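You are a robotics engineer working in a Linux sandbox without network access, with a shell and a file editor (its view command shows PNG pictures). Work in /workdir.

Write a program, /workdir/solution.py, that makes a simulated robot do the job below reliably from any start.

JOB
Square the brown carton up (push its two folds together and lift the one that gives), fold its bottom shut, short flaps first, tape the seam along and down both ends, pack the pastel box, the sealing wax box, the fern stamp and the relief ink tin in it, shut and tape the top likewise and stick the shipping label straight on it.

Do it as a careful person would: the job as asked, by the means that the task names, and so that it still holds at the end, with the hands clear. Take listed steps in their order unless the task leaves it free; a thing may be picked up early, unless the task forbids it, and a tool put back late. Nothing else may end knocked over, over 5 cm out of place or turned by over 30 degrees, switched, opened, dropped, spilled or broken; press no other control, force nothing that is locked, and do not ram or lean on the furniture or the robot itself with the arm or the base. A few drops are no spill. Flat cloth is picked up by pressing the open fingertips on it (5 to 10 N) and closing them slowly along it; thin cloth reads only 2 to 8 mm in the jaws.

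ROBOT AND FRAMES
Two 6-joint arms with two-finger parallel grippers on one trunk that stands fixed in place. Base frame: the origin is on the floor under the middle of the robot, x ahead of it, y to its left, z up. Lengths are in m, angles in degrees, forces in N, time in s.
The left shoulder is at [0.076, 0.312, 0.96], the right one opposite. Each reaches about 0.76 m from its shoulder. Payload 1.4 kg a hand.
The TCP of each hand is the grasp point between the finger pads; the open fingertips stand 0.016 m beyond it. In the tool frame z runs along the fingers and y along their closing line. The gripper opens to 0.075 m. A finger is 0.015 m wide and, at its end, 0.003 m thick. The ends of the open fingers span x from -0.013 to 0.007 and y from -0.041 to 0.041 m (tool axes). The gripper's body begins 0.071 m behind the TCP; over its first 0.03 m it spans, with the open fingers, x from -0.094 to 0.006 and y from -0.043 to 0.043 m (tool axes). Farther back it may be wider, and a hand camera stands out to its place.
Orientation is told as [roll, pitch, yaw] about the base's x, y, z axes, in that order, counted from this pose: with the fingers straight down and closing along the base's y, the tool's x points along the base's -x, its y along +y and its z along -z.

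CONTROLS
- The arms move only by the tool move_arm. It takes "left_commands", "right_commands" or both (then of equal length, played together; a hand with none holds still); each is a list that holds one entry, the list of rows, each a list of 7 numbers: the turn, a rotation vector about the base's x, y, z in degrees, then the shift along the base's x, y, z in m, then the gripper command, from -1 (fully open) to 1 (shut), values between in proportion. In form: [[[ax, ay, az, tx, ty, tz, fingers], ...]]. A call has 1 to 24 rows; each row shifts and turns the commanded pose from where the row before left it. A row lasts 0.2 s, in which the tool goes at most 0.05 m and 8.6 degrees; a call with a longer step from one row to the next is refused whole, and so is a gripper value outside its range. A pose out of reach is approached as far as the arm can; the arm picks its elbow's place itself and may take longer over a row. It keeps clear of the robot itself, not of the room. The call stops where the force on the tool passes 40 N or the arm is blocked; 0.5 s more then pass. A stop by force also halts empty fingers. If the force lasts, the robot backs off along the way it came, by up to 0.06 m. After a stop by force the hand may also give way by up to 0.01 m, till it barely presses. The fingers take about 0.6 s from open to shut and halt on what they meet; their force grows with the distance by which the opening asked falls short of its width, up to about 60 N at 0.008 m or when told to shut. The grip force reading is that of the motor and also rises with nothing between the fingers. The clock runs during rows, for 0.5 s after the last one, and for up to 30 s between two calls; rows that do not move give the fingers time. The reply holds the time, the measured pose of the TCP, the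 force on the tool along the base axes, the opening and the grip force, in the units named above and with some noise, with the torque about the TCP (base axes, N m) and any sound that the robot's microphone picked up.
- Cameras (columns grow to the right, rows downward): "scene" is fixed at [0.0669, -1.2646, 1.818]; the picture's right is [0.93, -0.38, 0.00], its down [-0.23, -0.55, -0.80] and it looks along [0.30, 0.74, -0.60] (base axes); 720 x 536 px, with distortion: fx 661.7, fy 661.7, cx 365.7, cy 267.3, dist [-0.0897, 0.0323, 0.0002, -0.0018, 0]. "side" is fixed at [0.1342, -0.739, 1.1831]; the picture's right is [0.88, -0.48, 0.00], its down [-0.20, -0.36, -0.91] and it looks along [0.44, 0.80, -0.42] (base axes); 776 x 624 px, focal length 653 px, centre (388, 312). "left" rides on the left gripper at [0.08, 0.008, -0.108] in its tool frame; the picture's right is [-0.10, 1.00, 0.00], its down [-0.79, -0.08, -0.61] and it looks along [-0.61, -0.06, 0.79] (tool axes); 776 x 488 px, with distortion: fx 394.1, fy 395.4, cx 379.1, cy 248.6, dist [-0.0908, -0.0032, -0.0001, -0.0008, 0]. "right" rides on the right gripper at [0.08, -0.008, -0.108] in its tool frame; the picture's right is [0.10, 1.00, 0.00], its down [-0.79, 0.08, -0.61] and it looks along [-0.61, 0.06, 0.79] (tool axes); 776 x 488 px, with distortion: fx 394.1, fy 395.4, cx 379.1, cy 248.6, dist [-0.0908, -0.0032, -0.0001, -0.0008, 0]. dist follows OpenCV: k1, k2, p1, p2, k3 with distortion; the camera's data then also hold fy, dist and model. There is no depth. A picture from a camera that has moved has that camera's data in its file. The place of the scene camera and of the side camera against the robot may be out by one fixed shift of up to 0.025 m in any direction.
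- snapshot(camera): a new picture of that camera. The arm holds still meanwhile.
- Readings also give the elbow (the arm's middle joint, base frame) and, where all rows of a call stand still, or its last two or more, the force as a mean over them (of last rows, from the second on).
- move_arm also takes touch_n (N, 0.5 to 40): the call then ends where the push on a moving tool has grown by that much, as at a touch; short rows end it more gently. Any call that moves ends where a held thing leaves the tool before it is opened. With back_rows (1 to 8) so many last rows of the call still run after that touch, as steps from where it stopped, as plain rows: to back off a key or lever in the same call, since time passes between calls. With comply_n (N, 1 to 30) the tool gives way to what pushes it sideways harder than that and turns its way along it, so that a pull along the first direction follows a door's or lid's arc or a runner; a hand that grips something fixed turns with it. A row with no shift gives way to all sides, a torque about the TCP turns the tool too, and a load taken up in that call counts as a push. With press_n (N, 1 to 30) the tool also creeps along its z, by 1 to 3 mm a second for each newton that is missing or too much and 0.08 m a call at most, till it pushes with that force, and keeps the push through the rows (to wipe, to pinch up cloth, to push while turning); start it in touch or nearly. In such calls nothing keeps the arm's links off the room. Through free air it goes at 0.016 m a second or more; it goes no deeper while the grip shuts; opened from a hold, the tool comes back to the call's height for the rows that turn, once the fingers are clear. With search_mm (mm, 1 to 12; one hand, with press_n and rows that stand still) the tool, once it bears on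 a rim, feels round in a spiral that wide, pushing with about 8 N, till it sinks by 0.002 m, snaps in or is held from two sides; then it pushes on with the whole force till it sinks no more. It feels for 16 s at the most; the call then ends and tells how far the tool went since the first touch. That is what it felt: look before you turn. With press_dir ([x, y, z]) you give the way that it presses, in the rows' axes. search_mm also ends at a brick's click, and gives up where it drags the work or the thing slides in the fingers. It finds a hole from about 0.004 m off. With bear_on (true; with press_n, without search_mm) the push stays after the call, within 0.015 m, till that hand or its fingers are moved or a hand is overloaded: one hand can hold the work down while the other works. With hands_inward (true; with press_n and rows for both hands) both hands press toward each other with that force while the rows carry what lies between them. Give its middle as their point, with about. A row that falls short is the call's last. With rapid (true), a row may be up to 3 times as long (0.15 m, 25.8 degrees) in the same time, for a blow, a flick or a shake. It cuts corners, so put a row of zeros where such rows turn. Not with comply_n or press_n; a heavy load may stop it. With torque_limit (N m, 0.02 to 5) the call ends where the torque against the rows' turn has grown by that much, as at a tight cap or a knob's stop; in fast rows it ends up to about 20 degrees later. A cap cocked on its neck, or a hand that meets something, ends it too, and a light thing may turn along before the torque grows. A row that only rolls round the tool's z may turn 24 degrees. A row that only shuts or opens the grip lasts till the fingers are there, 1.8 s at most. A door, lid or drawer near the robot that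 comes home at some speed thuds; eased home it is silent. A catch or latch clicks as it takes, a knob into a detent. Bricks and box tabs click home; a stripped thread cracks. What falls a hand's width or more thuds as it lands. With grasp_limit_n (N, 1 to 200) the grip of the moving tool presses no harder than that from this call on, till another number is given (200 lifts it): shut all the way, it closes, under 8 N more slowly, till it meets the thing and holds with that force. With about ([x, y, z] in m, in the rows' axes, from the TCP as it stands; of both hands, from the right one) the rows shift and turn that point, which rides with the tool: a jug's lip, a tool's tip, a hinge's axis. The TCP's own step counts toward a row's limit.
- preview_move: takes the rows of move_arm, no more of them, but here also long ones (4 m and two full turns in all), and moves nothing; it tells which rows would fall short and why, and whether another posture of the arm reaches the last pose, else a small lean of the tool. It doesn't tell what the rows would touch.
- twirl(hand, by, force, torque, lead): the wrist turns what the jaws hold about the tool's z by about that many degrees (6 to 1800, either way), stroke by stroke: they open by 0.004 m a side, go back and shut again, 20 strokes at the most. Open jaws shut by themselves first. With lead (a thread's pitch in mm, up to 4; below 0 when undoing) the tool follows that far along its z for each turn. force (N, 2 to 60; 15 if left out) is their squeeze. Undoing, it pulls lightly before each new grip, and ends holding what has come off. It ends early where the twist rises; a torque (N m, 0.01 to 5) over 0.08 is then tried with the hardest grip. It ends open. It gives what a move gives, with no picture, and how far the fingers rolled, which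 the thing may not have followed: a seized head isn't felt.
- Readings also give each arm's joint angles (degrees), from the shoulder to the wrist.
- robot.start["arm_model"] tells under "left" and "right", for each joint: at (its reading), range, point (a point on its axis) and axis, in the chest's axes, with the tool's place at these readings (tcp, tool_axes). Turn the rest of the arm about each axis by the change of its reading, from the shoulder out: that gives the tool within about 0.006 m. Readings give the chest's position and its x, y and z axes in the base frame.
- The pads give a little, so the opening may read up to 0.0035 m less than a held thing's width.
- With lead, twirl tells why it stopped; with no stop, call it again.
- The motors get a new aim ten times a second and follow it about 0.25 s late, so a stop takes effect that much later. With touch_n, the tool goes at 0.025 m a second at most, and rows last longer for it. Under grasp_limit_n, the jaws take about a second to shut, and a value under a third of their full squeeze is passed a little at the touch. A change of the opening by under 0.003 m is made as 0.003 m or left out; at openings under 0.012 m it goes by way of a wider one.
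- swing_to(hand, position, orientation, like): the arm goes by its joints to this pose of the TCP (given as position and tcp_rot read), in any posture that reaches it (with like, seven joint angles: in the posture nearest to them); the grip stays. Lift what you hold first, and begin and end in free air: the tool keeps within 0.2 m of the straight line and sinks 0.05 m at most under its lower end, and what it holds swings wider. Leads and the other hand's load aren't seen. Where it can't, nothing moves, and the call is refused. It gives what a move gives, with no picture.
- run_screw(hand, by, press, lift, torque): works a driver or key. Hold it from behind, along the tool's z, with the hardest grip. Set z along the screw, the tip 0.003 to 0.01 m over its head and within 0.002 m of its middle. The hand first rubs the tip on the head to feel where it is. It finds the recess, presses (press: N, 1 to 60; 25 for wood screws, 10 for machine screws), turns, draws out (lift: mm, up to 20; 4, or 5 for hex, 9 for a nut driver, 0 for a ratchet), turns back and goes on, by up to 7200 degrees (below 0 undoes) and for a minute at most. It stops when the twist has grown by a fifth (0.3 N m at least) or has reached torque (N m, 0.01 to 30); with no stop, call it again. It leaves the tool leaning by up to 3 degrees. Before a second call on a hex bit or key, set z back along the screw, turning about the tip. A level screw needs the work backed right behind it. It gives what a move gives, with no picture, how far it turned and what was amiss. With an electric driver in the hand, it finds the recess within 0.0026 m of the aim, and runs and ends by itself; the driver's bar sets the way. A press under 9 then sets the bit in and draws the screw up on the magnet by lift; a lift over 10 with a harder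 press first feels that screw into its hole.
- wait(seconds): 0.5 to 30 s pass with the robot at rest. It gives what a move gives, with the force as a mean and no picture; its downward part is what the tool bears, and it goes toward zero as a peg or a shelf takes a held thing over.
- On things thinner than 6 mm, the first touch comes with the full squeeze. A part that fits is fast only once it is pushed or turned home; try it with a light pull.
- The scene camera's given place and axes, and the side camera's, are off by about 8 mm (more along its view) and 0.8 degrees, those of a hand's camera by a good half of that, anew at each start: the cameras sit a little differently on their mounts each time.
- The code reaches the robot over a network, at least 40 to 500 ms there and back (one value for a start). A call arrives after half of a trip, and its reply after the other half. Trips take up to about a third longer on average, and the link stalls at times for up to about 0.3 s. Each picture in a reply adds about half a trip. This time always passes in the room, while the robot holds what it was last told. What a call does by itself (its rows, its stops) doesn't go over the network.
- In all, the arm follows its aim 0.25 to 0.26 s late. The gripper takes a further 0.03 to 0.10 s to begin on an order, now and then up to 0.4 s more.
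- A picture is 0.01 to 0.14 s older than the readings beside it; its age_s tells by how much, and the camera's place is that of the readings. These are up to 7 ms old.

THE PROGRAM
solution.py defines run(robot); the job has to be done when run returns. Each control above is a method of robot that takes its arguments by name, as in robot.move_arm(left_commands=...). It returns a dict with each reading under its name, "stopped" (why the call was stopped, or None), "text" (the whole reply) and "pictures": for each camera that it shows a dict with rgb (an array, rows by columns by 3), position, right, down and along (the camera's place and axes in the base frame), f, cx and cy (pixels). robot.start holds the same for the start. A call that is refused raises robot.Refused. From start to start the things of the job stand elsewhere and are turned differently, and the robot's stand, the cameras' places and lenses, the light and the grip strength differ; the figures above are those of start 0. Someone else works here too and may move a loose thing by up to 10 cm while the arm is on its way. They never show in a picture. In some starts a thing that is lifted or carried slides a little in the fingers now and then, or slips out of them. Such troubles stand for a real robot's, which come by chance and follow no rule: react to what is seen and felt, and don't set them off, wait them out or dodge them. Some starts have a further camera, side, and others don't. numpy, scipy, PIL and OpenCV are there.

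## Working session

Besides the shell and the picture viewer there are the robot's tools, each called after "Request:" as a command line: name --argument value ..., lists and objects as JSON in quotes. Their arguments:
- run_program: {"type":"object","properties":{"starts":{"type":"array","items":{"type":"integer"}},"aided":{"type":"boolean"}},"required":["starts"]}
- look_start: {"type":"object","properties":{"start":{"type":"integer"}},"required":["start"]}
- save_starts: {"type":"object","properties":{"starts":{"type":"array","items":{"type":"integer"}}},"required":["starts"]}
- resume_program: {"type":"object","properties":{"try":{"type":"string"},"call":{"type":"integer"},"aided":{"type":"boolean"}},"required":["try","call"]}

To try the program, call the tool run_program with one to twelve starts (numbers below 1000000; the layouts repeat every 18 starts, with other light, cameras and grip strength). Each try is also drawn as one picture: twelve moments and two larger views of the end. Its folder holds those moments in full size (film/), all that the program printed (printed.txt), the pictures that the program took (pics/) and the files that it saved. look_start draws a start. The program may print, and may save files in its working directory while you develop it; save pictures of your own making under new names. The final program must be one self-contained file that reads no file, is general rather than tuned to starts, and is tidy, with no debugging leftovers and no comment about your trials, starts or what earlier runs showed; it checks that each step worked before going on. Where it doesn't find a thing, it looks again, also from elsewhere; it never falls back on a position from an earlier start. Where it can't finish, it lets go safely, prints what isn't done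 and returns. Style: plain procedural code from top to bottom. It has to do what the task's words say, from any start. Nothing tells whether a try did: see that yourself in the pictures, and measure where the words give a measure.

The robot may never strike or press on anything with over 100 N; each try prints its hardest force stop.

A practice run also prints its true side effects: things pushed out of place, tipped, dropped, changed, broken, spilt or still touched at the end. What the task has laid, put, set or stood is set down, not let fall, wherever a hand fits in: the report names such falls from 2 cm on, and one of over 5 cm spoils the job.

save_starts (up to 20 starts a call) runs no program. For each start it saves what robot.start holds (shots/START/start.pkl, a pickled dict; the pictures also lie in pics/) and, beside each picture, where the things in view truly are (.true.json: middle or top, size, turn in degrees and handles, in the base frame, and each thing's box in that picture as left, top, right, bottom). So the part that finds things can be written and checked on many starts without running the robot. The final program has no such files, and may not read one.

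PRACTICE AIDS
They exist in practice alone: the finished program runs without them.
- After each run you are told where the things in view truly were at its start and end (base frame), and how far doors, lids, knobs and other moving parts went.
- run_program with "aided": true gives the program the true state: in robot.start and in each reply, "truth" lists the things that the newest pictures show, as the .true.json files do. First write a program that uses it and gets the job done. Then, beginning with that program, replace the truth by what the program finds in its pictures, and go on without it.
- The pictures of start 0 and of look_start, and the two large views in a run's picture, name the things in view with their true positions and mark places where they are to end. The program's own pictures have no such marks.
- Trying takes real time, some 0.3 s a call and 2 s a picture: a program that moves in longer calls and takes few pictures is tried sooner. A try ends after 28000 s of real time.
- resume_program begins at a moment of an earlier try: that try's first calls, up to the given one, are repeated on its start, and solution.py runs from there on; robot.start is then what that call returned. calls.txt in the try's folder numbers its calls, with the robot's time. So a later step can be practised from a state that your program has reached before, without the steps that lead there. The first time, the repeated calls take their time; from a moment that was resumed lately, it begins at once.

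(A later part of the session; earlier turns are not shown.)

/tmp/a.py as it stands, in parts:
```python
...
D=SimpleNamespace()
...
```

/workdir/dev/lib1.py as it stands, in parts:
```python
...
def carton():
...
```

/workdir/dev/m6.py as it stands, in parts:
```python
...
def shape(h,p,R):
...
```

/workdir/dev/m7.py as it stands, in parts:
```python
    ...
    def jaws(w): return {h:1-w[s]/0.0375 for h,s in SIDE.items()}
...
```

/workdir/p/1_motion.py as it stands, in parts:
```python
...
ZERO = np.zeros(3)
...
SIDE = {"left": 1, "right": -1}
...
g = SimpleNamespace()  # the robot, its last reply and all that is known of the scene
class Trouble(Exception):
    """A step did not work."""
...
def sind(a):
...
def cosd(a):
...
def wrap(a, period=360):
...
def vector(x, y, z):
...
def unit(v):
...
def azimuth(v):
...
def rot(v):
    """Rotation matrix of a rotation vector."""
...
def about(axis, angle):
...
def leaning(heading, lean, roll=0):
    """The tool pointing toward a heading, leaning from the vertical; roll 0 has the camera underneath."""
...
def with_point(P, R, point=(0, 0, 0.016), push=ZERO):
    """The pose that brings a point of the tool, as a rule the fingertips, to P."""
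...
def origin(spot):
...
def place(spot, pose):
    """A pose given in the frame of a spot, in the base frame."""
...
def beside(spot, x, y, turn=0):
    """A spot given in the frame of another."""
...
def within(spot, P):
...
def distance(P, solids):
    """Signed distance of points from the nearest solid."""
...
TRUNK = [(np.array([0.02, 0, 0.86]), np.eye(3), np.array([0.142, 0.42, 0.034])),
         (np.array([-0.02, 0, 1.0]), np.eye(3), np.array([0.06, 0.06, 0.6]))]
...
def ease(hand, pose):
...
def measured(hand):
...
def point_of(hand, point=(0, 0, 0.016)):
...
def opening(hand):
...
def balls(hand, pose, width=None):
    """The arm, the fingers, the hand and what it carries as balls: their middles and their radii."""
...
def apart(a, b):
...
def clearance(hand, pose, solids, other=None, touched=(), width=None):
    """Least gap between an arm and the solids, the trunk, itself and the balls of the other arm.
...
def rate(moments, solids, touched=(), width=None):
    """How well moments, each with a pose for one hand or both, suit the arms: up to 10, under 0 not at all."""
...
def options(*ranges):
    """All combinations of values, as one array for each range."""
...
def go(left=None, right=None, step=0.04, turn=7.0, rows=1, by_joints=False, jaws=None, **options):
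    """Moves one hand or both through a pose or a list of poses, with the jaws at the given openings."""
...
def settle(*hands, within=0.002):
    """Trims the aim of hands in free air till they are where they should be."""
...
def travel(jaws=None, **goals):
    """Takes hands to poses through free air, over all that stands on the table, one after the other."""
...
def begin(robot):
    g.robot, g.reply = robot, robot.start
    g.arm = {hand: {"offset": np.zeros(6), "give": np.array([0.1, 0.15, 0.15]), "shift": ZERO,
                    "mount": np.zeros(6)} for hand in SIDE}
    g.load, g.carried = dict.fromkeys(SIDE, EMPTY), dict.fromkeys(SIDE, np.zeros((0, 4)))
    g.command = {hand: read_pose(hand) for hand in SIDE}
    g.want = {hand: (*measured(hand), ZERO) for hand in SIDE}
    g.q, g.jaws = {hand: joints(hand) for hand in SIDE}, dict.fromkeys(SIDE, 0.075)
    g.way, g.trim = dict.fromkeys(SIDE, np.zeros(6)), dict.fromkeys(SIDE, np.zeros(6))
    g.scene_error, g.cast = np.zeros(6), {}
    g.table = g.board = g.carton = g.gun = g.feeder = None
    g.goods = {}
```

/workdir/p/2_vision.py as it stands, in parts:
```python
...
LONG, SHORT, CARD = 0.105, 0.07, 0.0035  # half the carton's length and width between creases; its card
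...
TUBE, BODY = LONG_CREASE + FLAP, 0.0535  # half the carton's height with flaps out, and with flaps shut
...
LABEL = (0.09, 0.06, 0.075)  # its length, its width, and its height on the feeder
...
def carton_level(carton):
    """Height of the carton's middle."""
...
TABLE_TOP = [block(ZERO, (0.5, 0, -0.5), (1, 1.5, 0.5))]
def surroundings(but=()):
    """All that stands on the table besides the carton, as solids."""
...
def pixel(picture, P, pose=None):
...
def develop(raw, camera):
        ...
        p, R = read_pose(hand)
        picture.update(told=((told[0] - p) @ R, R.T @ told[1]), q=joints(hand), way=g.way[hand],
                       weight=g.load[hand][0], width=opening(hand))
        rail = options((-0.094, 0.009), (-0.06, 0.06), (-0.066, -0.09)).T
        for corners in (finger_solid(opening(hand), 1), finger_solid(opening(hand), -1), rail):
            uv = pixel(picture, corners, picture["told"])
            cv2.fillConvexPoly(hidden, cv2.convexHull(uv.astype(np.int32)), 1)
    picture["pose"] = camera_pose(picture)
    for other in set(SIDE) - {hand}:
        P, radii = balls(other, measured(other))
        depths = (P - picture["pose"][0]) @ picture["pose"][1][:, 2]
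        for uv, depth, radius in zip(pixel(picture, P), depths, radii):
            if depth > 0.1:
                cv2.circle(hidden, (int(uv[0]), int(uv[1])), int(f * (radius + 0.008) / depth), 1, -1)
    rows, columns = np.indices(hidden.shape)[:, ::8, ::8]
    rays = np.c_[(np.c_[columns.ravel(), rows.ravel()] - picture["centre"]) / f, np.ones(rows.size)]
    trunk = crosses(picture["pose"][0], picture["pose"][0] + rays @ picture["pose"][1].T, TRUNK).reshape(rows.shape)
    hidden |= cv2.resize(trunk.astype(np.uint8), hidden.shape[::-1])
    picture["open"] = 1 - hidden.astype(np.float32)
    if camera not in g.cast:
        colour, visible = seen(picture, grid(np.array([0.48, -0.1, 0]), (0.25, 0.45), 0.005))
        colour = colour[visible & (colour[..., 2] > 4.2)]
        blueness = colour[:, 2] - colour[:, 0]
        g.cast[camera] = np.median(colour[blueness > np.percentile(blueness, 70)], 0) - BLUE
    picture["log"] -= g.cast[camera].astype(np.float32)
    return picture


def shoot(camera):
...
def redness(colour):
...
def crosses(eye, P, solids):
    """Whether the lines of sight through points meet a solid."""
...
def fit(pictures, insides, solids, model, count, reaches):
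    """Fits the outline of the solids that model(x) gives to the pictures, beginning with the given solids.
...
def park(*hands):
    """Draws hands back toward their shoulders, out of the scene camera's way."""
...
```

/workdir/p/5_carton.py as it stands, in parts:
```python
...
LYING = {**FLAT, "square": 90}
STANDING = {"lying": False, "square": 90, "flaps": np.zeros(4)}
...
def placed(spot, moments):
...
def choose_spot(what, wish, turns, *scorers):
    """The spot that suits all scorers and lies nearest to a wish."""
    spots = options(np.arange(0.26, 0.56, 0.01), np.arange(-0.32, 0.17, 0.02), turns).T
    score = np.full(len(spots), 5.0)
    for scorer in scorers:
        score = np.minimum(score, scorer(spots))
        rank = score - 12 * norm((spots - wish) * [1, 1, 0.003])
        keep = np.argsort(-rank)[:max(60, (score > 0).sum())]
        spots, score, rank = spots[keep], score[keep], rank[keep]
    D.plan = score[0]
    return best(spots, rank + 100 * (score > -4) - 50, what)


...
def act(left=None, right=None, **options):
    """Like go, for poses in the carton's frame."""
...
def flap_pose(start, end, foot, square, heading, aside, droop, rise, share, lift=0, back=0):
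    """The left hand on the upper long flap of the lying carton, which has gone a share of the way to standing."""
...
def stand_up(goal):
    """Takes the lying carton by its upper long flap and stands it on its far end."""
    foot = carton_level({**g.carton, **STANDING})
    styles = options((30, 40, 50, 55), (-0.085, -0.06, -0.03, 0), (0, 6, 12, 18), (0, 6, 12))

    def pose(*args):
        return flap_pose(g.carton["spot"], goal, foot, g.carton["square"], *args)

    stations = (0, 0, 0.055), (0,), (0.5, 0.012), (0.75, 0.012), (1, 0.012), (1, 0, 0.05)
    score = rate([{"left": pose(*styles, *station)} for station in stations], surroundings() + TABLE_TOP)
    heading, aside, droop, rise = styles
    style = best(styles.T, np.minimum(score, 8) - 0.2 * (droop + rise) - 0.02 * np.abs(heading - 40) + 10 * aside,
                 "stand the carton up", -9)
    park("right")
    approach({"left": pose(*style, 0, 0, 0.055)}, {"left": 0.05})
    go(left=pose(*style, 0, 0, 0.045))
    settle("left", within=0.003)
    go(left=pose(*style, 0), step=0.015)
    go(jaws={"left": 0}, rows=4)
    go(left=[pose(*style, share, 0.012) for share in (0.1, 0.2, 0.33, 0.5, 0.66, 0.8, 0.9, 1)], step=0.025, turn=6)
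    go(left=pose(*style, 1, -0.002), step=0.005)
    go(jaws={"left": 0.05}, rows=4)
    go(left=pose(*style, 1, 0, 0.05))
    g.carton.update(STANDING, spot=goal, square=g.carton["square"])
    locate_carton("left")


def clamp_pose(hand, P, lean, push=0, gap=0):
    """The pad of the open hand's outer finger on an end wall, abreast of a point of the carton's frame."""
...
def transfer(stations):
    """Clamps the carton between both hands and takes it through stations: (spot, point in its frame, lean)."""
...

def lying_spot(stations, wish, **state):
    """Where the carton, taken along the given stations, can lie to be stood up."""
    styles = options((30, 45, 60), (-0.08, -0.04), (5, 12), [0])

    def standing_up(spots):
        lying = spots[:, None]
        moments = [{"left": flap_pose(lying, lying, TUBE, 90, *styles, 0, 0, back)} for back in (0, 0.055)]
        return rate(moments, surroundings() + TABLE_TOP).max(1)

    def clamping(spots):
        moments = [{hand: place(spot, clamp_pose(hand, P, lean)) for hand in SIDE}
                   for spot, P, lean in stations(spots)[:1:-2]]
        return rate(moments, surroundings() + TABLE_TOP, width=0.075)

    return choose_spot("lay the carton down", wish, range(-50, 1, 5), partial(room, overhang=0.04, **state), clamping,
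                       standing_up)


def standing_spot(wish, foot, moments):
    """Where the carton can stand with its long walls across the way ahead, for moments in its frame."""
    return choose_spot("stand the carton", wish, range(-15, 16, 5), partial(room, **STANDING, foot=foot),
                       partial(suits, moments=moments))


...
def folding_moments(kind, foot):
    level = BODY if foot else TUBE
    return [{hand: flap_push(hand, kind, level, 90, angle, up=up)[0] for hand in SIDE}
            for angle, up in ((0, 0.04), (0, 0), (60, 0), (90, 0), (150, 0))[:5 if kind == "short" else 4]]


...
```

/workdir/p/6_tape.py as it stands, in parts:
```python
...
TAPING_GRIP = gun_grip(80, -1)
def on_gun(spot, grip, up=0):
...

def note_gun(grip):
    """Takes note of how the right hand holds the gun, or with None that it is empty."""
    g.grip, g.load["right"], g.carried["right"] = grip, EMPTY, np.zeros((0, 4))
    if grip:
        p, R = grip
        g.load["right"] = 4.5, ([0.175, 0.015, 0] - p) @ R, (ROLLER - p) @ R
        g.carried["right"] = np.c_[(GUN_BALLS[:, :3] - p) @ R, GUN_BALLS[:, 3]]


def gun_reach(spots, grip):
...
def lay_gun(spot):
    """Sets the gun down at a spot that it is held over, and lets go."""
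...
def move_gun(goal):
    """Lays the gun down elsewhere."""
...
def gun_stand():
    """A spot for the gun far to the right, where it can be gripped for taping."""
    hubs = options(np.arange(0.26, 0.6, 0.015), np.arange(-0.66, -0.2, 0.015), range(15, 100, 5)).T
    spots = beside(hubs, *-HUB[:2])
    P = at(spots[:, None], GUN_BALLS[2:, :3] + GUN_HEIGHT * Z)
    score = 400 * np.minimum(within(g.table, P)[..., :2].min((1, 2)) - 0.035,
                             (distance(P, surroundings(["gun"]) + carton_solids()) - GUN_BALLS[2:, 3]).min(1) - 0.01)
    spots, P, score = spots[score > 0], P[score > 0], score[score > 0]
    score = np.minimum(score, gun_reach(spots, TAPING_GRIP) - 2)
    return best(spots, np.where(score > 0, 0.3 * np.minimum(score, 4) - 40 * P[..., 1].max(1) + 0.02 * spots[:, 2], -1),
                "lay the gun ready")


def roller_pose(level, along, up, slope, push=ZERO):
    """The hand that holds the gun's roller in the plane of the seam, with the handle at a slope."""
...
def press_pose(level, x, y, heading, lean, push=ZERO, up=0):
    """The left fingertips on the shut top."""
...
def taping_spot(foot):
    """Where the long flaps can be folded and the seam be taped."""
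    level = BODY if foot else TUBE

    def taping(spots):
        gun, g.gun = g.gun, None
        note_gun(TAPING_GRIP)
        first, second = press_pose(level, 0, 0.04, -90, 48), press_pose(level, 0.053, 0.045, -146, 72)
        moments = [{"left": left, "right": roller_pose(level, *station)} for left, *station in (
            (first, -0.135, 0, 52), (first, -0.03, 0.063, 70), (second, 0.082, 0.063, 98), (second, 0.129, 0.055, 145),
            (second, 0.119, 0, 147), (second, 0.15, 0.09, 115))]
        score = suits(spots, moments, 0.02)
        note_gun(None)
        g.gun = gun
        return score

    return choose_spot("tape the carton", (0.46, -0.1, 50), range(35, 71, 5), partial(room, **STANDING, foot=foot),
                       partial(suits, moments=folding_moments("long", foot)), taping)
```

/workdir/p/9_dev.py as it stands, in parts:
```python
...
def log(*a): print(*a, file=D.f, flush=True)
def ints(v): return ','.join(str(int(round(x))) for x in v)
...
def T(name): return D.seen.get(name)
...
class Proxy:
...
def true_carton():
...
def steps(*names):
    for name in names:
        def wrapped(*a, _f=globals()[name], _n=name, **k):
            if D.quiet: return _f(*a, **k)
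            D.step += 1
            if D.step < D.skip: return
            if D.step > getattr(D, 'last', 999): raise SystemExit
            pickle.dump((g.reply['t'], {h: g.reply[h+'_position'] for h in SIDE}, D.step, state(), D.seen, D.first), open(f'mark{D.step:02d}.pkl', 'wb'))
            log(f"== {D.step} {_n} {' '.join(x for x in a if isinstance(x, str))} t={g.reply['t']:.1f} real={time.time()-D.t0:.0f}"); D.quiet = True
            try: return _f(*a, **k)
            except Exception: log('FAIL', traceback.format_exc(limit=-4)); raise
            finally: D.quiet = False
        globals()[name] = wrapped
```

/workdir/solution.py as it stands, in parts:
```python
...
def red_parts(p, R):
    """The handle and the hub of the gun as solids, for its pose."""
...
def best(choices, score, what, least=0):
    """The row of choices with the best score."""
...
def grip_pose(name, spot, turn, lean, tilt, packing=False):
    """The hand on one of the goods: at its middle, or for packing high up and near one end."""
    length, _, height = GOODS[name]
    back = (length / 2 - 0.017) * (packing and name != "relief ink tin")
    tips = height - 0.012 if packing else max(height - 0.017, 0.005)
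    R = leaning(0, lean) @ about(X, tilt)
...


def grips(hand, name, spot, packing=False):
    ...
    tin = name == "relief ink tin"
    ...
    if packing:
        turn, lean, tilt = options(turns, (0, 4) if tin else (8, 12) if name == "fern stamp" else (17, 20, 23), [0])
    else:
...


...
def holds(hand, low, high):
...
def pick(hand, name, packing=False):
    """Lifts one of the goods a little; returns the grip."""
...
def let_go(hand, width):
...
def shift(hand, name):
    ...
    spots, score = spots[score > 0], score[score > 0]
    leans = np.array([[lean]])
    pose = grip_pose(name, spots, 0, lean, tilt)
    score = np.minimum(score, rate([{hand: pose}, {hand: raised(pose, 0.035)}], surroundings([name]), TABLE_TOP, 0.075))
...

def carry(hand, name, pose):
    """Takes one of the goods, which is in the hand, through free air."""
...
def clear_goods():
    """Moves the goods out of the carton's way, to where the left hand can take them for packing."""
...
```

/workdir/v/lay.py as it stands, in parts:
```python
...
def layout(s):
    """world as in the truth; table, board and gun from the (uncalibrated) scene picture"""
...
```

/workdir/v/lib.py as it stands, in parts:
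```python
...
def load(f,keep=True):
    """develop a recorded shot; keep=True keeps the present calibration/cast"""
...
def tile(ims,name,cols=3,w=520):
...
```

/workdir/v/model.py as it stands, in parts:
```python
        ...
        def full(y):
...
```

```bash
cd /workdir; cat > v/t8.py <<'E'
exec(open('/workdir/v/lay.py').read())
layout(0); g.goods={}; g.gun=None; note_gun(TAPING_GRIP)
for level in (TUBE,BODY):
  first, second = press_pose(level, 0, 0.04, -90, 48), press_pose(level, 0.053, 0.045, -146, 72)
  M=[{"left": left, "right": roller_pose(level, *station)} for left, *station in ((first, -0.135, 0, 52), (first, -0.03, 0.063, 70), (second, 0.082, 0.063, 98), (second, 0.129, 0.055, 145),(second, 0.119, 0, 147), (second, 0.15, 0.09, 115))]
  for sp in ([0.46,-0.1,50],[0.42,-0.1,50],[0.40,-0.06,55],[0.38,-0.1,60],[0.38,-0.14,45],[0.36,-0.0,60]):
    print(sp,end=' ')
    for m in placed(np.array(sp),M):
        a,b=balls('left',m['left'],0.02),balls('right',m['right'],0.02)
        print(f"| {ease('left',m['left']):.0f} {ease('right',m['right']):.0f} c{1000*clearance('left',m['left'],[],None,(),0.02):.0f} {1000*clearance('right',m['right'],[],None,TABLE_TOP,0.02):.0f} a{apart(a,b)*1000:.0f}",end=' ')
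    print()
E
python3 v/t8.py
```

```text
[0.46, -0.1, 50] | 39 6 c114 95 a165 | 39 34 c114 169 a51 | 22 50 c212 177 a14 | 22 37 c212 20 a42 | 22 30 c212 23 a45 | 22 51 c212 90 a43 
[0.42, -0.1, 50] | 44 19 c75 95 a165 | 44 34 c75 169 a51 | 24 45 c196 151 a14 | 24 37 c196 -10 a42 | 24 29 c196 -7 a45 | 24 49 c196 63 a43 
[0.4, -0.06, 55] | 51 20 c47 95 a165 | 51 35 c47 169 a51 | 25 46 c177 141 a14 | 25 39 c177 -37 a42 | 25 31 c177 -34 a45 | 25 50 c177 41 a43 
[0.38, -0.1, 60] | 46 14 c22 95 a165 | 46 25 c22 169 a51 | 36 40 c145 120 a14 | 36 25 c145 -39 a42 | 36 16 c145 -35 a45 | 36 42 c145 41 a43 
[0.38, -0.14, 45] | 43 17 c47 95 a165 | 43 31 c47 169 a51 | 25 39 c180 127 a14 | 25 31 c180 -40 a42 | 25 27 c180 -38 a45 | 25 46 c180 31 a43 
[0.36, -0.0, 60] | 42 24 c6 95 a165 | 42 40 c6 169 a51 | 24 48 c126 100 a14 | 24 40 c126 -67 a42 | 24 34 c126 -69 a45 | 24 53 c126 2 a43 
[0.46, -0.1, 50] | 43 10 c111 27 a165 | 43 34 c111 101 a51 | 22 37 c208 111 a14 | 22 28 c208 19 a42 | 22 10 c208 -19 a45 | 22 38 c208 88 a43 
[0.42, -0.1, 50] | 49 19 c71 27 a165 | 49 34 c71 101 a51 | 24 31 c190 105 a14 | 24 29 c190 -10 a42 | 24 10 c190 -29 a45 | 24 35 c190 63 a43 
[0.4, -0.06, 55] | 51 20 c42 27 a165 | 51 35 c42 101 a51 | 25 32 c162 92 a14 | 25 30 c162 -37 a42 | 25 11 c162 -45 a45 | 25 36 c162 41 a43 
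[0.38, -0.1, 60] | 51 14 c14 27 a165 | 51 25 c14 101 a51 | 36 26 c118 80 a14 | 36 16 c118 -39 a42 | 36 2 c118 -67 a45 | 36 27 c118 41 a43 
[0.38, -0.14, 45] | 47 17 c42 27 a165 | 47 31 c42 101 a51 | 25 24 c177 71 a14 | 25 28 c177 -40 a42 | 25 12 c177 -57 a45 | 25 31 c177 31 a43 
[0.36, -0.0, 60] | 34 24 c-6 27 a165 | 34 40 c-6 101 a51 | 24 34 c113 66 a14 | 24 33 c113 -67 a42 | 24 17 c113 -69 a45 | 24 42 c113 2 a43 
```

```bash
cd /workdir; cat > v/t8.py <<'E'
exec(open('/workdir/v/lay.py').read())
layout(0); g.goods={}; g.gun=None; sp=np.array([0.46,-0.1,50])
for foot in (0,90):
  for m in placed(sp,folding_moments('long',foot)):
        a,b=balls('left',m['left'],0.03),balls('right',m['right'],0.03)
        print(f"| {ease('left',m['left']):.0f} {ease('right',m['right']):.0f} c{1000*clearance('left',m['left'],[],None,(),0.02):.0f} {1000*clearance('right',m['right'],[],None,TABLE_TOP,0.02):.0f} a{apart(a,b)*1000:.0f}",end=' ')
  print()
note_gun(TAPING_GRIP)
for phi in (147,140,134):
 for z in (0,0.01):
  p=place(sp,roller_pose(BODY,0.119,z,phi)); P,r=balls('right',p,0.02); d=distance(P,TRUNK)-r; d[:5]=1; i=np.argsort(d)[:4]; print(phi,z,i,(d[i]*1000).round(),P[i[0]],r[i[0]])
E
python3 v/t8.py; grep -n "roller" runs/060_start0/log.txt | tail -12 | cut -c1-120;  grep -c "body" runs/060_start0/log.txt;  grep "psi=" runs/060_start0/log.txt | tail -1
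```

```text
| 26 48 c164 132 a110 | 31 41 c164 116 a110 | 35 48 c154 152 a11 | 37 46 c140 155 a-6 
| 34 36 c164 110 a110 | 38 31 c165 109 a110 | 40 40 c146 123 a11 | 41 40 c139 94 a-6 
147 0 [20 22 26 25] [-6. 10. 11. 12.] [0.181 0.041 0.908] 0.03
147 0.01 [20 26 10 22] [ 1. 16. 18. 20.] [0.181 0.041 0.918] 0.03
140 0 [20 26 10 25] [18. 30. 34. 36.] [0.195 0.029 0.93 ] 0.03
140 0.01 [20 10 26 27] [26. 34. 36. 39.] [0.195 0.029 0.94 ] 0.03
134 0 [20 26 27 10] [40. 46. 48. 50.] [0.208 0.018 0.946] 0.03
134 0.01 [20 27 10 26] [47. 48. 50. 53.] [0.208 0.018 0.956] 0.03
205:      roller 129,-2,52 ('131,-4,62', 147) F 0,-1,0 
208:      roller 127,-1,33 ('129,-3,43', 149) F 0,0,0 
212:      roller 115,-2,31 ('120,-4,41', 150) F -2,1,-1 
215:      roller 114,0,26 ('120,-1,36', 150) F -4,-1,-1 
219:      roller 114,0,3 ('119,0,13', 150) F -4,-1,-1 
222:      roller 122,1,-1 ('122,0,9', 149) F 1,-1,0 
225:      roller 130,3,2 ('132,0,11', 137) F -1,0,-1 
228:      roller 132,2,1 ('133,1,11', 127) F 0,0,-1 
231:      roller 133,1,1 ('133,3,9', 117) F 0,-1,0 
234:      roller 149,-8,-7 ('147,-4,1', 117) F 1,-3,3 
237:      roller 152,2,93 ('151,3,101', 117) F 1,-3,3 
243:      roller 0,-3,127 ('-6,0,127', 83) F 0,1,-1 
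0
        c 471,-102,772 psi=50 
```

```bash
cd /workdir; sed -i 's/for angle, up in ((0, 0.04), (0, 0), (60, 0), (90, 0), (150, 0))\[:5 if kind == "short" else 4\]\]/for angle, up in ((0, 0.04), (0, 0), (60, 0), (150 if kind == "short" else 30, 0))]/' p/5_carton.py; sed -i 's/(second, 0.129, 0.055, 145),/(second, 0.128, 0.035, 143),/; s/(second, 0.119, 0, 147)/(second, 0.119, 0.004, 140)/; s/range(35, 71, 5), partial(room, \*\*STANDING/range(20, 71, 5), partial(room, **STANDING/' p/6_tape.py
(python3 v/t7.py 0 1 2 3 4 5 6 7 8 > /tmp/o1 2>&1 &  python3 v/t7.py 9 10 11 12 13 14 15 16 17 > /tmp/o2 2>&1; wait); cat /tmp/o1 /tmp/o2; python3 - <<'E'
exec(open('/workdir/v/lib.py').read())
tile([cv2.imread(f'/tmp/plan{s}.png') for s in (4,9,11,12,13,15,16,17)],'a',4,480)
E
```

```text
0 gun(0.30,-0.59,35) 9  flat(0.51,-0.14,-20) 5  lie(0.50,-0.04,-20) 5  short(0.44,-0.06,0) 5  tape(0.48,-0.10,45) 4  top(0.50,-0.04,-20) 5  short(0.44,-0.06,0) 5  tape(0.48,-0.10,45) 4  46
1 gun(0.18,-0.65,35) 9  flat(0.44,-0.14,15) 5  lie(0.46,-0.06,-25) 5  short(0.44,-0.06,0) 5  tape(0.45,-0.10,50) 4  top(0.43,-0.10,-30) 5  short(0.44,-0.06,0) 5  tape(0.46,-0.14,45) 4  67
2 gun(0.28,-0.74,35) 9  flat(0.49,-0.30,-15) 5  lie(0.48,-0.06,-25) 2  short(0.44,-0.06,0) 5  tape(0.48,-0.10,45) 4  top(0.50,-0.04,-20) 5  short(0.44,-0.06,0) 5  tape(0.48,-0.10,45) 4  39
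3 gun(0.27,-0.75,20) 9  flat(0.51,-0.20,0) 5  lie(0.48,-0.10,-25) 5  short(0.44,-0.06,0) 5  tape(0.48,-0.10,45) 4  top(0.50,-0.04,-20) 5  short(0.44,-0.06,0) 5  tape(0.48,-0.10,45) 4  43
4 gun(0.18,-0.65,35) 9  flat(0.43,-0.16,20) -3  lie(0.43,-0.10,-30) 5  short(0.41,-0.06,0) 5  tape(0.45,-0.10,50) 4  top(0.43,-0.10,-30) 5  short(0.44,-0.06,0) 5  tape(0.45,-0.04,40) 4  48
5 gun(0.19,-0.59,35) 9  flat(0.45,-0.08,20) 5  lie(0.46,-0.06,-25) 5  short(0.44,-0.06,0) 5  tape(0.45,-0.10,50) 4  top(0.43,-0.10,-30) 5  short(0.44,-0.06,0) 5  tape(0.46,-0.10,40) 4  57
6 gun(0.25,-0.59,35) 9  flat(0.44,-0.10,15) 5  lie(0.46,-0.06,-25) 5  short(0.44,-0.06,0) 5  tape(0.45,-0.10,50) 4  top(0.43,-0.10,-30) 5  short(0.44,-0.06,0) 5  tape(0.46,-0.10,45) 4  59
7 gun(0.24,-0.70,35) 9  flat(0.51,-0.26,-25) 5  lie(0.43,0.02,-25) 2  short(0.44,-0.06,0) 5  tape(0.45,-0.10,50) 4  top(0.47,-0.06,-25) 5  short(0.44,-0.06,0) 5  tape(0.46,-0.10,45) 4  55
8 gun(0.24,-0.59,35) 9  flat(0.48,-0.08,15) 5  lie(0.50,-0.04,-20) 5  short(0.44,-0.06,0) 5  tape(0.45,-0.10,50) 4  top(0.47,-0.06,-25) 5  short(0.44,-0.06,0) 5  tape(0.46,-0.10,45) 4  47
9 gun(0.15,-0.68,35) 9  flat(0.44,-0.16,20) 1  lie(0.43,-0.10,-30) 5  short(0.42,-0.06,5) 5  tape(0.45,-0.10,50) 4  top(0.43,-0.10,-30) 5  short(0.44,-0.06,0) 5  tape(0.45,-0.06,40) 4  59
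10 gun(0.21,-0.65,40) 9  flat(0.48,-0.14,20) 5  lie(0.50,-0.04,-20) 5  short(0.44,-0.06,0) 5  tape(0.45,-0.10,50) 4  top(0.43,-0.10,-30) 5  short(0.44,-0.06,0) 5  tape(0.46,-0.10,45) 4  66
11 gun(0.34,-0.71,40) 9  flat(0.43,-0.28,-5) 5  lie(0.41,-0.16,-35) 5  short(0.42,-0.08,0) 5  tape(0.46,-0.10,45) 4  top(0.43,-0.10,-30) 5  short(0.42,-0.06,5) 5  tape(0.44,-0.22,35) 4  54
12 gun(0.24,-0.77,40) 9  flat(0.45,-0.30,-15) 5  lie(0.45,-0.12,-30) 5  short(0.41,-0.08,5) 5  tape(0.45,-0.10,50) 4  top(0.43,-0.12,-30) 5  short(0.43,-0.06,5) 5  tape(0.45,-0.06,40) 4  46
13 gun(0.20,-0.61,50) 9  flat(0.46,-0.06,-10) 5  lie(0.46,-0.08,-30) 5  short(0.44,-0.06,0) 5  tape(0.44,-0.08,45) 4  top(0.43,-0.10,-30) 5  short(0.44,-0.06,0) 5  tape(0.46,0.00,45) 4  53
14 gun(0.27,-0.61,35) 9  flat(0.47,-0.12,5) 5  lie(0.50,-0.04,-20) 5  short(0.44,-0.06,0) 5  tape(0.45,-0.10,50) 4  top(0.47,-0.06,-25) 5  short(0.44,-0.06,0) 5  tape(0.46,-0.10,45) 4  57
15 gun(0.19,-0.67,40) 9  flat NONE -5  short(0.44,-0.08,0) 5  tape(0.44,-0.10,45) 4  top(0.43,-0.10,-30) 5  short(0.44,-0.08,0) 5  tape(0.44,-0.20,35) 4  40
16 gun(0.13,-0.70,35) 9  flat(0.44,-0.26,-15) -2  lie(0.45,-0.14,-30) 5  short(0.43,-0.10,5) 5  tape(0.45,-0.10,50) 4  top(0.43,-0.10,-30) 5  short(0.42,-0.06,5) 5  tape(0.45,-0.04,40) 4  60
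17 gun NONE 9  flat(0.43,0.00,-5) 4  lie(0.43,-0.08,-40) 5  short(0.44,-0.06,0) 5  tape(0.44,0.00,50) -0  top(0.43,-0.10,-30) 5  short(0.44,-0.06,0) 5  tape NONE -5  31
```

View /workdir/view/a.jpg

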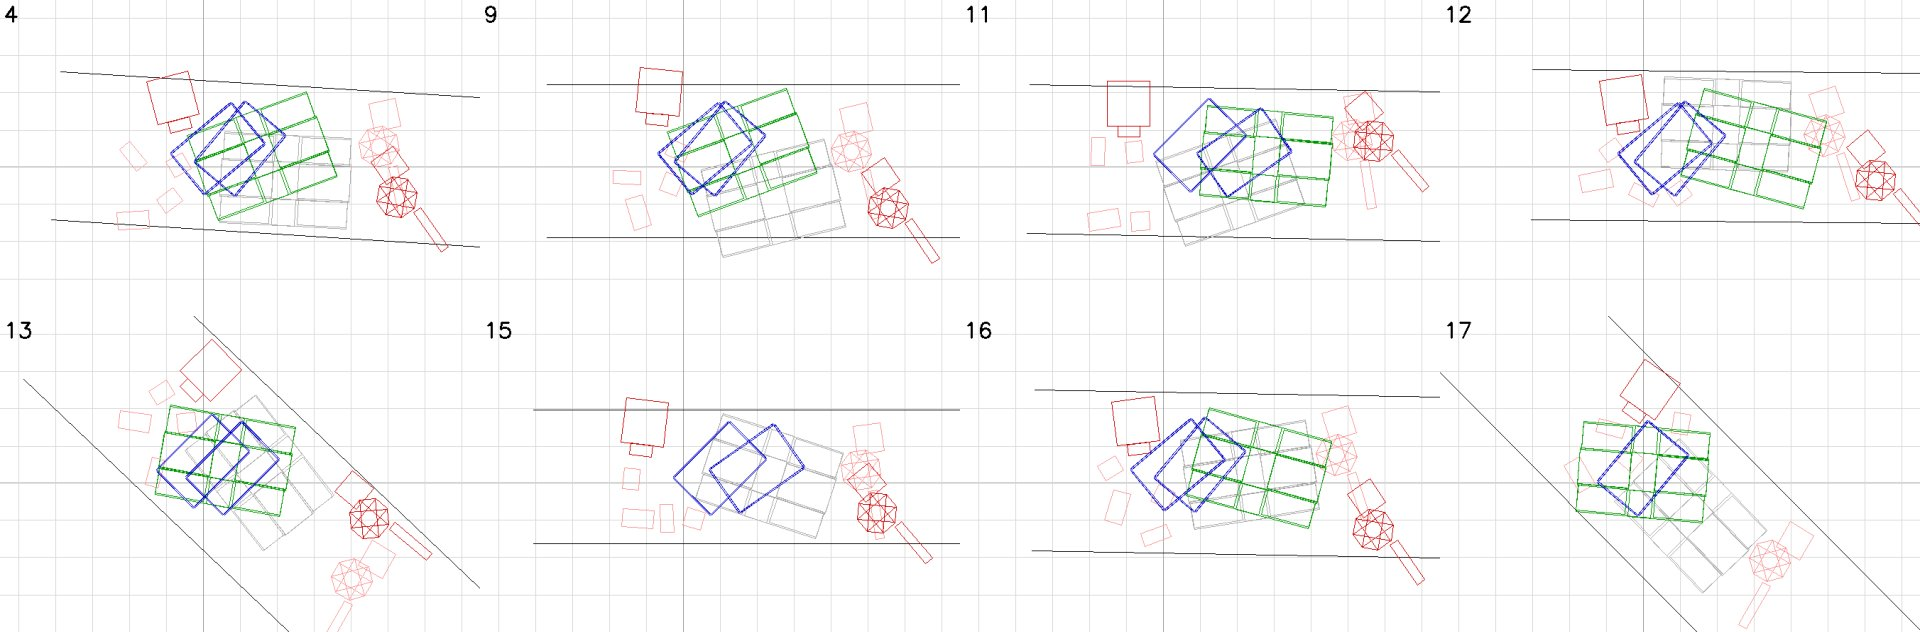

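```bash
cd /workdir; python3 - <<'E'
s=open('/workdir/p/6_tape.py').read()
s=s.replace('''0.3 * np.minimum(score, 4) - 40 * P[..., 1].max(1) + 0.02 * spots[:, 2], -1),
                "lay the gun ready")''','''0.3 * np.minimum(score, 4) + 40 * (P @ [0.4, -1, 0]).min(1), -1),
                "lay the gun ready")''')
s+='''

def ready_gun():
    if gun_reach(g.gun, TAPING_GRIP) < 1 or g.gun is g.home:
        move_gun(gun_stand())


def fit_grip(cameras):
    """Sees how the gun lies in the hand."""
    pictures = [{**picture, "open": picture["bare"]} for picture in map(shoot, cameras)]
    (p, R), (held, turned) = measured("right"), g.grip

    def grip(x):
        return held + x[:3] * [0.005, 0.0005, 0.003], rot(x[3:] * [0.7, 2.5, 0.7]) @ turned

    def model(x):
        frame = R @ grip(x)[1].T
        return red_parts(p - frame @ grip(x)[0], frame)

    x, in_sight, on_edge = fit(pictures, [redness(picture["log"]) for picture in pictures], model(np.zeros(6)), model, 6,
                               (20, 12, 6, 4))
    log("   grip fit", in_sight, on_edge, x * [5, 0.5, 3, 0.7, 2.5, 0.7])
    if on_edge.sum() < 0.4 * in_sight.sum() or abs(x[4]) > 4:
        raise Trouble("the gun has slipped")
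    note_gun(grip(x))


def shut_flaps():
    """Presses both long flaps down with the left hand and keeps them there."""
    level = carton_level(g.carton)

    def pose(angle, push, up=0):
        width = np.interp(angle, (45, 70), (0.07, 0.044))
        up += (SHORT + CARD / 2 - width / 2) * cosd(angle) / sind(angle)
        return {"left": place(g.carton["spot"], press_pose(level, 0, 0.04, -90, 48, -push * Z, up)), "jaws": {"left": width}}

    travel(**pose(45, 0, 0.035))
    if locate_carton() > 0.015:
        raise Trouble("the carton has moved")
    settle("left", within=0.003)
    for angle, push in ((50, 2), (62, 5), (75, 8), (90, 10), (90, 11)):
        go(**pose(angle, push), step=0.008, rows=3)
    log("   shut", measured("left")[0] - g.want["left"][0])
    if measured("left")[0][2] > g.want["left"][0][2] + 0.012:
        raise Trouble("the flaps do not shut")
    g.carton["flaps"] = np.full(4, 90.0)


def run_tape():
    """Runs the gun up the right wall, along the seam and down the left wall, while the left hand holds the top."""
    level, bias = carton_level(g.carton), np.zeros(3)

    def roll(along, up, slope, onto=ZERO, push=0, step=0.006, **options):
        p, R, F = roller_pose(level, along, up, slope, push * onto)
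        act(right=(p + bias, R, F), step=step, turn=5, **options)
        miss = vector(0, along, level + up) - within(g.carton["spot"], point_of("right", g.load["right"][2]))
        bias[:] += 0.6 * (miss - onto * (miss @ onto))
        log("      roller", ints(1000 * (vector(0, along, up) - miss)), true_roller())

    seam, edge = partial(press_pose, level, 0, 0.04, -90, 48), partial(press_pose, level, 0.053, 0.045, -146, 72)
    p, R, _ = roller_pose(level, -0.16, 0.05, 56)
    travel(right=place(g.carton["spot"], (p - 0.02 * X, R)))
    roll(-0.14, 0, 52, step=0.015)
    fit_grip(("right", "scene"))
    locate_carton()
    roll(-0.135, 0, 52)
    roll(-0.119, 0, 52, Y, 2, 0.004, left=seam(-11 * Z - 2 * Y))
    roll(-0.119, 0, 52, Y, 4.5, rows=3, left=seam(-12 * Z - 4 * Y))
    for up in (0.02, 0.036):
        roll(-0.119, up, 52, Y, 4.5)
    roll(-0.122, 0.04, 52, Y, rows=3, left=seam(-11 * Z))
    for station in ((-0.128, 0.06, 58), (-0.116, 0.075, 64), (-0.086, 0.074, 70), (-0.084, 0.064, 70, -Z, 2),
                    (-0.08, 0.063, 70, -Z, 5), (-0.03, 0.063, 70, -Z, 5)):
        roll(*station)
    act(left=[seam(up=0.005), press_pose(level, 0.01, 0.05, -90, 52, up=0.03)])
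    act(left=press_pose(level, 0.06, 0.05, -146, 72, up=0.03), jaws={"left": 0})
    act(left=edge(up=0.012))
    settle("left", within=0.003)
    act(left=edge(-8 * Z), rows=4)
    roll(0.03, 0.063, 82, -Z, 5)
    roll(0.082, 0.063, 98, -Z, 5)
    roll(0.085, 0.065, 100, -Z, rows=3)
    for station in ((0.095, 0.074, 115), (0.116, 0.072, 132), (0.129, 0.055, 143), (0.128, 0.032, 143)):
        roll(*station)
    roll(0.119, 0.028, 143, -Y, 2, left=edge(2 * Y - 10 * Z))
    roll(0.119, 0.025, 143, -Y, 4.5, rows=3, left=edge(4 * Y - 11 * Z))
    roll(0.119, 0.004, 140, -Y, 4.5)
    roll(0.122, 0.002, 140, -Y, rows=3, left=edge(-9 * Z))
    for station in ((0.129, 0, 133), (0.131, 0, 125), (0.133, 0, 115), (0.15, 0, 115)):
        roll(*station)
    roll(0.15, 0.09, 115, step=0.015)
    act(left=edge(up=0.005), rows=3)
    act(left=press_pose(level, 0.12, 0.08, -146, 65, up=0.06))
    roll(0, 0.13, 80, step=0.03)


def tape_seam():
    """Takes the gun, shuts the long flaps, tapes them and lays the gun down again."""
    ready_gun()
    attempt(take_gun, TAPING_GRIP)
    stand = g.stand
    go(right=on_gun(stand, g.grip, 0.12), step=0.02)
    fit_grip(("right", "scene"))
    attempt(shut_flaps)
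    run_tape()
    p, R, _ = roller_pose(carton_level(g.carton), -0.16, 0.11, 72)
    act(right=(p - 0.06 * X, R), step=0.03, turn=6)
    travel(right=on_gun(stand, g.grip, 0.11))
    lay_gun(stand)
    locate_carton("left")
'''
s=s.replace('''    note_gun(grip)
    g.gun = None
''','''    note_gun(grip)
    g.stand, g.gun = spot, None
''')
open('/workdir/p/6_tape.py','w').write(s)

s=open('/workdir/p/2_vision.py').read()
a=s.index('''    for other in set(SIDE) - {hand}:'''); b=s.index('''    if camera not in g.cast:''')
s=s[:a]+'''    rows, columns = np.indices(hidden.shape)[:, ::8, ::8]
    rays = np.c_[(np.c_[columns.ravel(), rows.ravel()] - picture["centre"]) / f, np.ones(rows.size)]
    trunk = crosses(picture["pose"][0], picture["pose"][0] + rays @ picture["pose"][1].T, TRUNK).reshape(rows.shape)
    hidden |= cv2.resize(trunk.astype(np.uint8), hidden.shape[::-1])
    for mask, part, arms in (("bare", np.s_[:29], set(SIDE) - {hand}), ("open", np.s_[29:], SIDE)):
        for arm in arms:
            P, radii = (values[part] for values in balls(arm, measured(arm)))
            depths = (P - picture["pose"][0]) @ picture["pose"][1][:, 2]
            for uv, depth, radius in zip(pixel(picture, P[None])[0], depths, radii):
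                if depth > 0.06:
                    cv2.circle(hidden, (int(uv[0]), int(uv[1])), int(f * (radius + 0.008) / depth), 1, -1)
        picture[mask] = 1 - hidden.astype(np.float32)
'''+s[b:]
open('/workdir/p/2_vision.py','w').write(s)

s=open('/workdir/p/4_goods.py').read()
s=s.replace("    leans = np.array([[lean]])\n","")
s=s.replace("tips = height - 0.012 if packing","tips = height - 0.011 if packing").replace('''(0, 4) if tin else (8, 12) if name == "fern stamp" else (17, 20, 23)''','''(0, 4) if tin else (17, 20, 23)''')
open('/workdir/p/4_goods.py','w').write(s)
E
cat > p/7_pack.py <<'E'


# ---------------------------------------------------------------- packing

SLOTS = {"pastel box": (-0.035, 0.06, 0.056), "sealing wax box": (-0.035, -0.06, 0.056),
         "fern stamp": (-0.035, 0, 0.056), "relief ink tin": (-0.029, 0, 0.066)}  # of the hand, in the carton


def packing_pose(slot, up=0, lean=0):
    return np.add(slot, up * Z), about(X, 130 * slot[1]) @ leaning(0, lean)


def packing_spot():
    moments = [{"left": packing_pose(slot, up, lean)} for slot in SLOTS.values() for up, lean in ((0, 0), (0.06, 0), (0.17, 14))]
    return choose_spot("pack the carton", (0.41, 0, 0), range(-30, 16, 5), partial(room, **STANDING, foot=90),
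                       partial(suits, moments=moments, width=0.06))


def pack(name):
    """Lowers one of the goods into its place in the carton, with the camera outside over the near flap."""
    def pose(up):
        leans = np.arange(0, 40, 2.0)
        poses = place(g.carton["spot"], packing_pose(SLOTS[name], up, leans))
        i = np.argmax(np.minimum(ease("left", poses), 5))
        return poses[0][i], poses[1][i]

    pick("left", name, True)
    width = opening("left")
    carry("left", name, pose(0.18))
    g.goods.pop(name)
    if locate_carton() > 0.02:
        go(left=pose(0.18))
    go(left=pose(0.17))
    settle("left", within=0.003)
    go(left=[pose(up) for up in (0.14, 0.1, 0.06, 0.025)], step=0.02)
    go(left=pose(0), step=0.008)
    holds("left", width - 0.004, width + 0.004)
    log("   low", name, T(name)["centre"], T(name)["tilt"])
    let_go("left", width)
    go(left=[pose(up) for up in (0.06, 0.1, 0.15)], step=0.03)
    log("   in", name, within(g.carton["spot"], T(name)["centre"]), T(name)["tilt"])


# ---------------------------------------------------------------- the label

def label_pose(spot, ahead, height, lean, roll):
    """The left fingertips on the label's near end, for a spot of its middle."""
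    return place(spot, with_point(vector(ahead - 0.027, 0, height), leaning(0, lean, roll)))


def stick_label():
    """Peels the label off its feeder and lays it lengthwise on the carton's near top flap."""
    top = 2 * BODY
    lean, roll = options((55, 62, 70), (90, -90))
    goal = beside(g.carton["spot"], -0.036, 0, -90)
    moments = [{"left": label_pose(g.feeder, ahead, LABEL[2], lean, roll)} for ahead in (0, -0.05)]
    score = rate(moments + [{"left": label_pose(goal, 0, top + 0.012, 60, roll)}], surroundings(["feeder"]) + TABLE_TOP)
    lean, roll = best(np.c_[lean, roll], score + 0.2 * lean, "take the label", 8)
    park("right")
    travel(left=label_pose(g.feeder, -0.045, LABEL[2] + 0.02, lean, roll), jaws={"left": 0.034})
    shoot("left")
    go(left=label_pose(g.feeder, -0.03, LABEL[2], lean, roll))
    settle("left")
    shoot("left")
    go(left=label_pose(g.feeder, 0, LABEL[2], lean, roll), step=0.01)
    settle("left")
    go(jaws={"left": 0}, rows=4)
    for ahead, up, pitch in ((0.004, 0.012, 55), (0.014, 0.028, 45), (0.028, 0.045, 42), (0.043, 0.062, 42), (0.055, 0.08, 42), (0.055, 0.1, 42)):
        p, R, _ = label_pose(g.feeder, ahead, LABEL[2] + up, pitch, roll)
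        go(left=(p, R, vector(0, 0, 1.0 * (up < 0.09))), step=0.005)
        log(T("shipping label"))
    shoot("left")
    travel(left=label_pose(goal, 0, top + 0.06, 60, roll))
    settle("left")
    locate_carton()
    goal = beside(g.carton["spot"], -0.036, 0, -90)
    for up in (0.035, 0.02, 0.012):
        go(left=label_pose(goal, 0, top + up, 60, roll), step=0.006)
        log(T("shipping label"))
    go(jaws={"left": 0.01}, rows=4)
    go(left=label_pose(goal, -0.03, top + 0.012, 60, roll), step=0.006)
    go(left=label_pose(goal, -0.03, top + 0.07, 60, roll))
    log(T("shipping label"))
E
cat > p/8_run.py <<'E'


# ---------------------------------------------------------------- the job

def withdraw():
    """Lets go of all but the gun and lifts the hands out of the work."""
    for hand in SIDE:
        try:
            pose = measured(hand)
            go(**{hand: pose}, rows=2)
            if hand == "left" or not g.grip:
                go(jaws={hand: min(max(opening(hand) + 0.012, g.jaws[hand]), 0.075)}, rows=2, grasp_limit_n=200)
            ways = np.linspace(0, 0.06, 7)[:, None] * (Z - 0.5 * pose[1][:, 2])
            go(**{hand: (pose[0] + ways[np.argmax(np.minimum(ease(hand, (pose[0] + ways, pose[1])), 2) + ways[:, 2])], pose[1])},
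               step=0.02)
        except Trouble as trouble:
            print("while withdrawing:", trouble)


def attempt(step, *args):
    """Does a step, and tries it again if it fails."""
    for tries_left in (2, 1, 0):
        try:
            return step(*args)
        except Trouble as trouble:
            print(f"{step.__name__.replace('_', ' ')}: {trouble}")
            log("RETRY", step.__name__, trouble)
            if not tries_left:
                raise
            withdraw()


def lay_for_standing():
    if lying_fit(g.carton["spot"][None])[0] < 2:
        goal = lying_spot(lying_stations, g.carton["spot"])
        transfer(partial(lying_stations, goal))
        g.carton["spot"] = goal
        locate_carton("left")


def topple():
    state = {**LYING, "foot": 90}
    goal = lying_spot(toppling_stations, (0.48, -0.14, -10), **state)
    transfer(partial(toppling_stations, goal))
    g.carton.update(state, spot=goal)
    locate_carton("left")


def folding_spot():
    return standing_spot((0.44, -0.06, 0), g.carton["foot"], folding_moments("short", g.carton["foot"]))


def close_end():
    attempt(turn_to, folding_spot())
    attempt(fold_short_flaps)
    attempt(turn_to, taping_spot(g.carton["foot"]))
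    attempt(fold_long_flaps)
    tape_seam()


def job():
    survey()
    clear_goods()
    attempt(ready_gun)
    attempt(square_up)
    attempt(lay_for_standing)
    attempt(stand_up, folding_spot())
    close_end()
    attempt(topple)
    attempt(stand_up, packing_spot())
    for name in SLOTS:
        attempt(pack, name)
    close_end()
    attempt(move_gun, g.home)
    attempt(stick_label)
    park("left", "right")


def run(robot):
    begin(robot)
    try:
        job()
    except (Trouble, robot.Refused) as trouble:
        print("The job is not done:", trouble)
        withdraw()
E
python3 - <<'E'
s=open('/workdir/p/5_carton.py').read()
a=s.index('def lying_spot'); b=s.index('def standing_spot')
s=s[:a]+'''def lying_fit(spots):
    """Scores of spots as places from which the lying carton can be stood up."""
    styles, lying = options((30, 45, 60), (-0.08, -0.04), (5, 12), [0]), spots[:, None]
    moments = [{"left": flap_pose(lying, lying, TUBE, 90, *styles, 0, 0, back)} for back in (0, 0.055)]
    return rate(moments, surroundings() + TABLE_TOP).max(1)


def lying_spot(stations, wish, **state):
    """Where the carton, taken along the given stations, can lie to be stood up."""
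    def clamping(spots):
        moments = [{hand: place(spot, clamp_pose(hand, P, lean)) for hand in SIDE}
                   for spot, P, lean in stations(spots)[:1:-2]]
        return rate(moments, surroundings() + TABLE_TOP, width=0.075)

    return choose_spot("lay the carton down", wish, range(-50, 1, 5), partial(room, overhang=0.04, **state), clamping,
                       lying_fit)


'''+s[b:]
s=s.replace('''(30, 40, 50, 55), (-0.085''','''(25, 35, 45, 55, 65), (-0.08''')
s=s.replace('''    D.plan = score[0]\n''','''    D.plan = score[0]\n    log("   spot", what, spots[0], score[0])\n''')
open('/workdir/p/5_carton.py','w').write(s)
s=open('/workdir/p/1_motion.py').read()
s=s.replace("g.table = g.board = g.carton = g.gun = g.feeder = None","g.table = g.board = g.carton = g.gun = g.grip = g.feeder = None")
open('/workdir/p/1_motion.py','w').write(s)
s=open('/workdir/p/9_dev.py').read()
s+='''def true_roller():
    t = [t for t in g.reply.get('truth', []) or [] if t['name'] == 'red tape gun']; c = true_carton()
    if not t or 'handles' not in t[0] or c is None: return ''
    psi = wrap(azimuth(c[1][:, 0])+90-g.carton['spot'][2], 180)+g.carton['spot'][2]; M = about(Z, psi); H = np.array(t[0]['handles'][0]); d = unit(np.array(t[0]['centre'])-H); n = unit(np.cross(d, np.cross(-M[:, 0], d)))
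    gx = about(-n, 10.5)@d; return 'true ' + ints(1000*(H+0.235*gx-0.032*np.cross(n, gx)-c[0])@M)
_locate = locate_carton
def locate_carton(*a, **k):
    r = _locate(*a, **k); t = true_carton(); c = g.carton; line = f"   LOCATED {ints(c['spot']*[1000,1000,1])} sq{c['square']:.0f} fl{ints(c['flaps'])} moved{r*1000:.0f}"
    if t is not None: line += f" err {ints((c['spot'][:2]-t[0][:2])*1000)},{wrap(c['spot'][2]-azimuth(t[1][:,0])-90,180):.1f} th{t[2]:.0f}"
    log(line); return r
_survey = survey
def survey():
    _survey(); log('table', g.table, 'board', within(g.table, origin(g.board))[0], 'gun', g.gun, 'feeder', g.feeder, 'offsets', *[a['offset'].round(1) for a in g.arm.values()])
    log('errors', *[f"{n.split()[0]} {ints((s[:2]-T(n)['centre'][:2])*1000)}" for n, s in {**g.goods, 'shipping label': g.feeder}.items() if T(n)])
_choose = choose_spot
def choose_spot(what, wish, *a):
    return np.array(wish, float) if not D.quiet and D.step+1 < D.skip else _choose(what, wish, *a)
STEPS = 'survey clear_goods ready_gun square_up lay_for_standing stand_up turn_to fold_short_flaps fold_long_flaps tape_seam topple pack move_gun stick_label'.split()
'''
s=s.replace("        globals()[name] = wrapped","        wrapped.__name__ = name; globals()[name] = wrapped")
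open('/workdir/p/9_dev.py','w').write(s)
E
echo "steps(*STEPS)" > x/all.py; printf 'steps(*STEPS)\nD.last=6\n' > x/a.py; dev/mk a; (python3 v/t7.py 4 9 > /tmp/o1 2>&1 &  python3 v/t7.py 15 16 > /tmp/o2 2>&1; wait); cat /tmp/o1 /tmp/o2; python3 -m pyflakes solution.py | head
```

```text
4 gun(0.35,-0.69,45) 9  flat(0.42,-0.28,-10) 4  lie(0.41,-0.16,-35) 5  short(0.41,-0.06,0) 5  tape(0.45,-0.10,50) 4  top(0.43,-0.10,-30) 5  short(0.44,-0.06,0) 5  tape(0.45,-0.04,40) 4  44
9 gun(0.30,-0.64,20) 9  flat(0.42,-0.30,-10) 5  lie(0.41,-0.16,-35) 5  short(0.42,-0.06,5) 5  tape(0.45,-0.10,50) 4  top(0.43,-0.10,-30) 5  short(0.44,-0.06,0) 5  tape(0.45,-0.06,40) 4  48
15 gun(0.37,-0.69,55) 9  flat(0.43,-0.24,-5) -0  lie(0.41,-0.16,-35) 5  short(0.44,-0.08,0) 5  tape(0.44,-0.10,45) 4  top(0.43,-0.10,-30) 5  short(0.44,-0.08,0) 5  tape(0.44,-0.20,35) 4  38
16 gun(0.33,-0.67,20) 9  flat(0.44,-0.30,0) 5  lie(0.45,-0.14,-30) 5  short(0.43,-0.10,5) 5  tape(0.45,-0.10,50) 4  top(0.43,-0.10,-30) 5  short(0.42,-0.06,5) 5  tape(0.45,-0.04,40) 4  45
python3.13: No module named pyflakes
```

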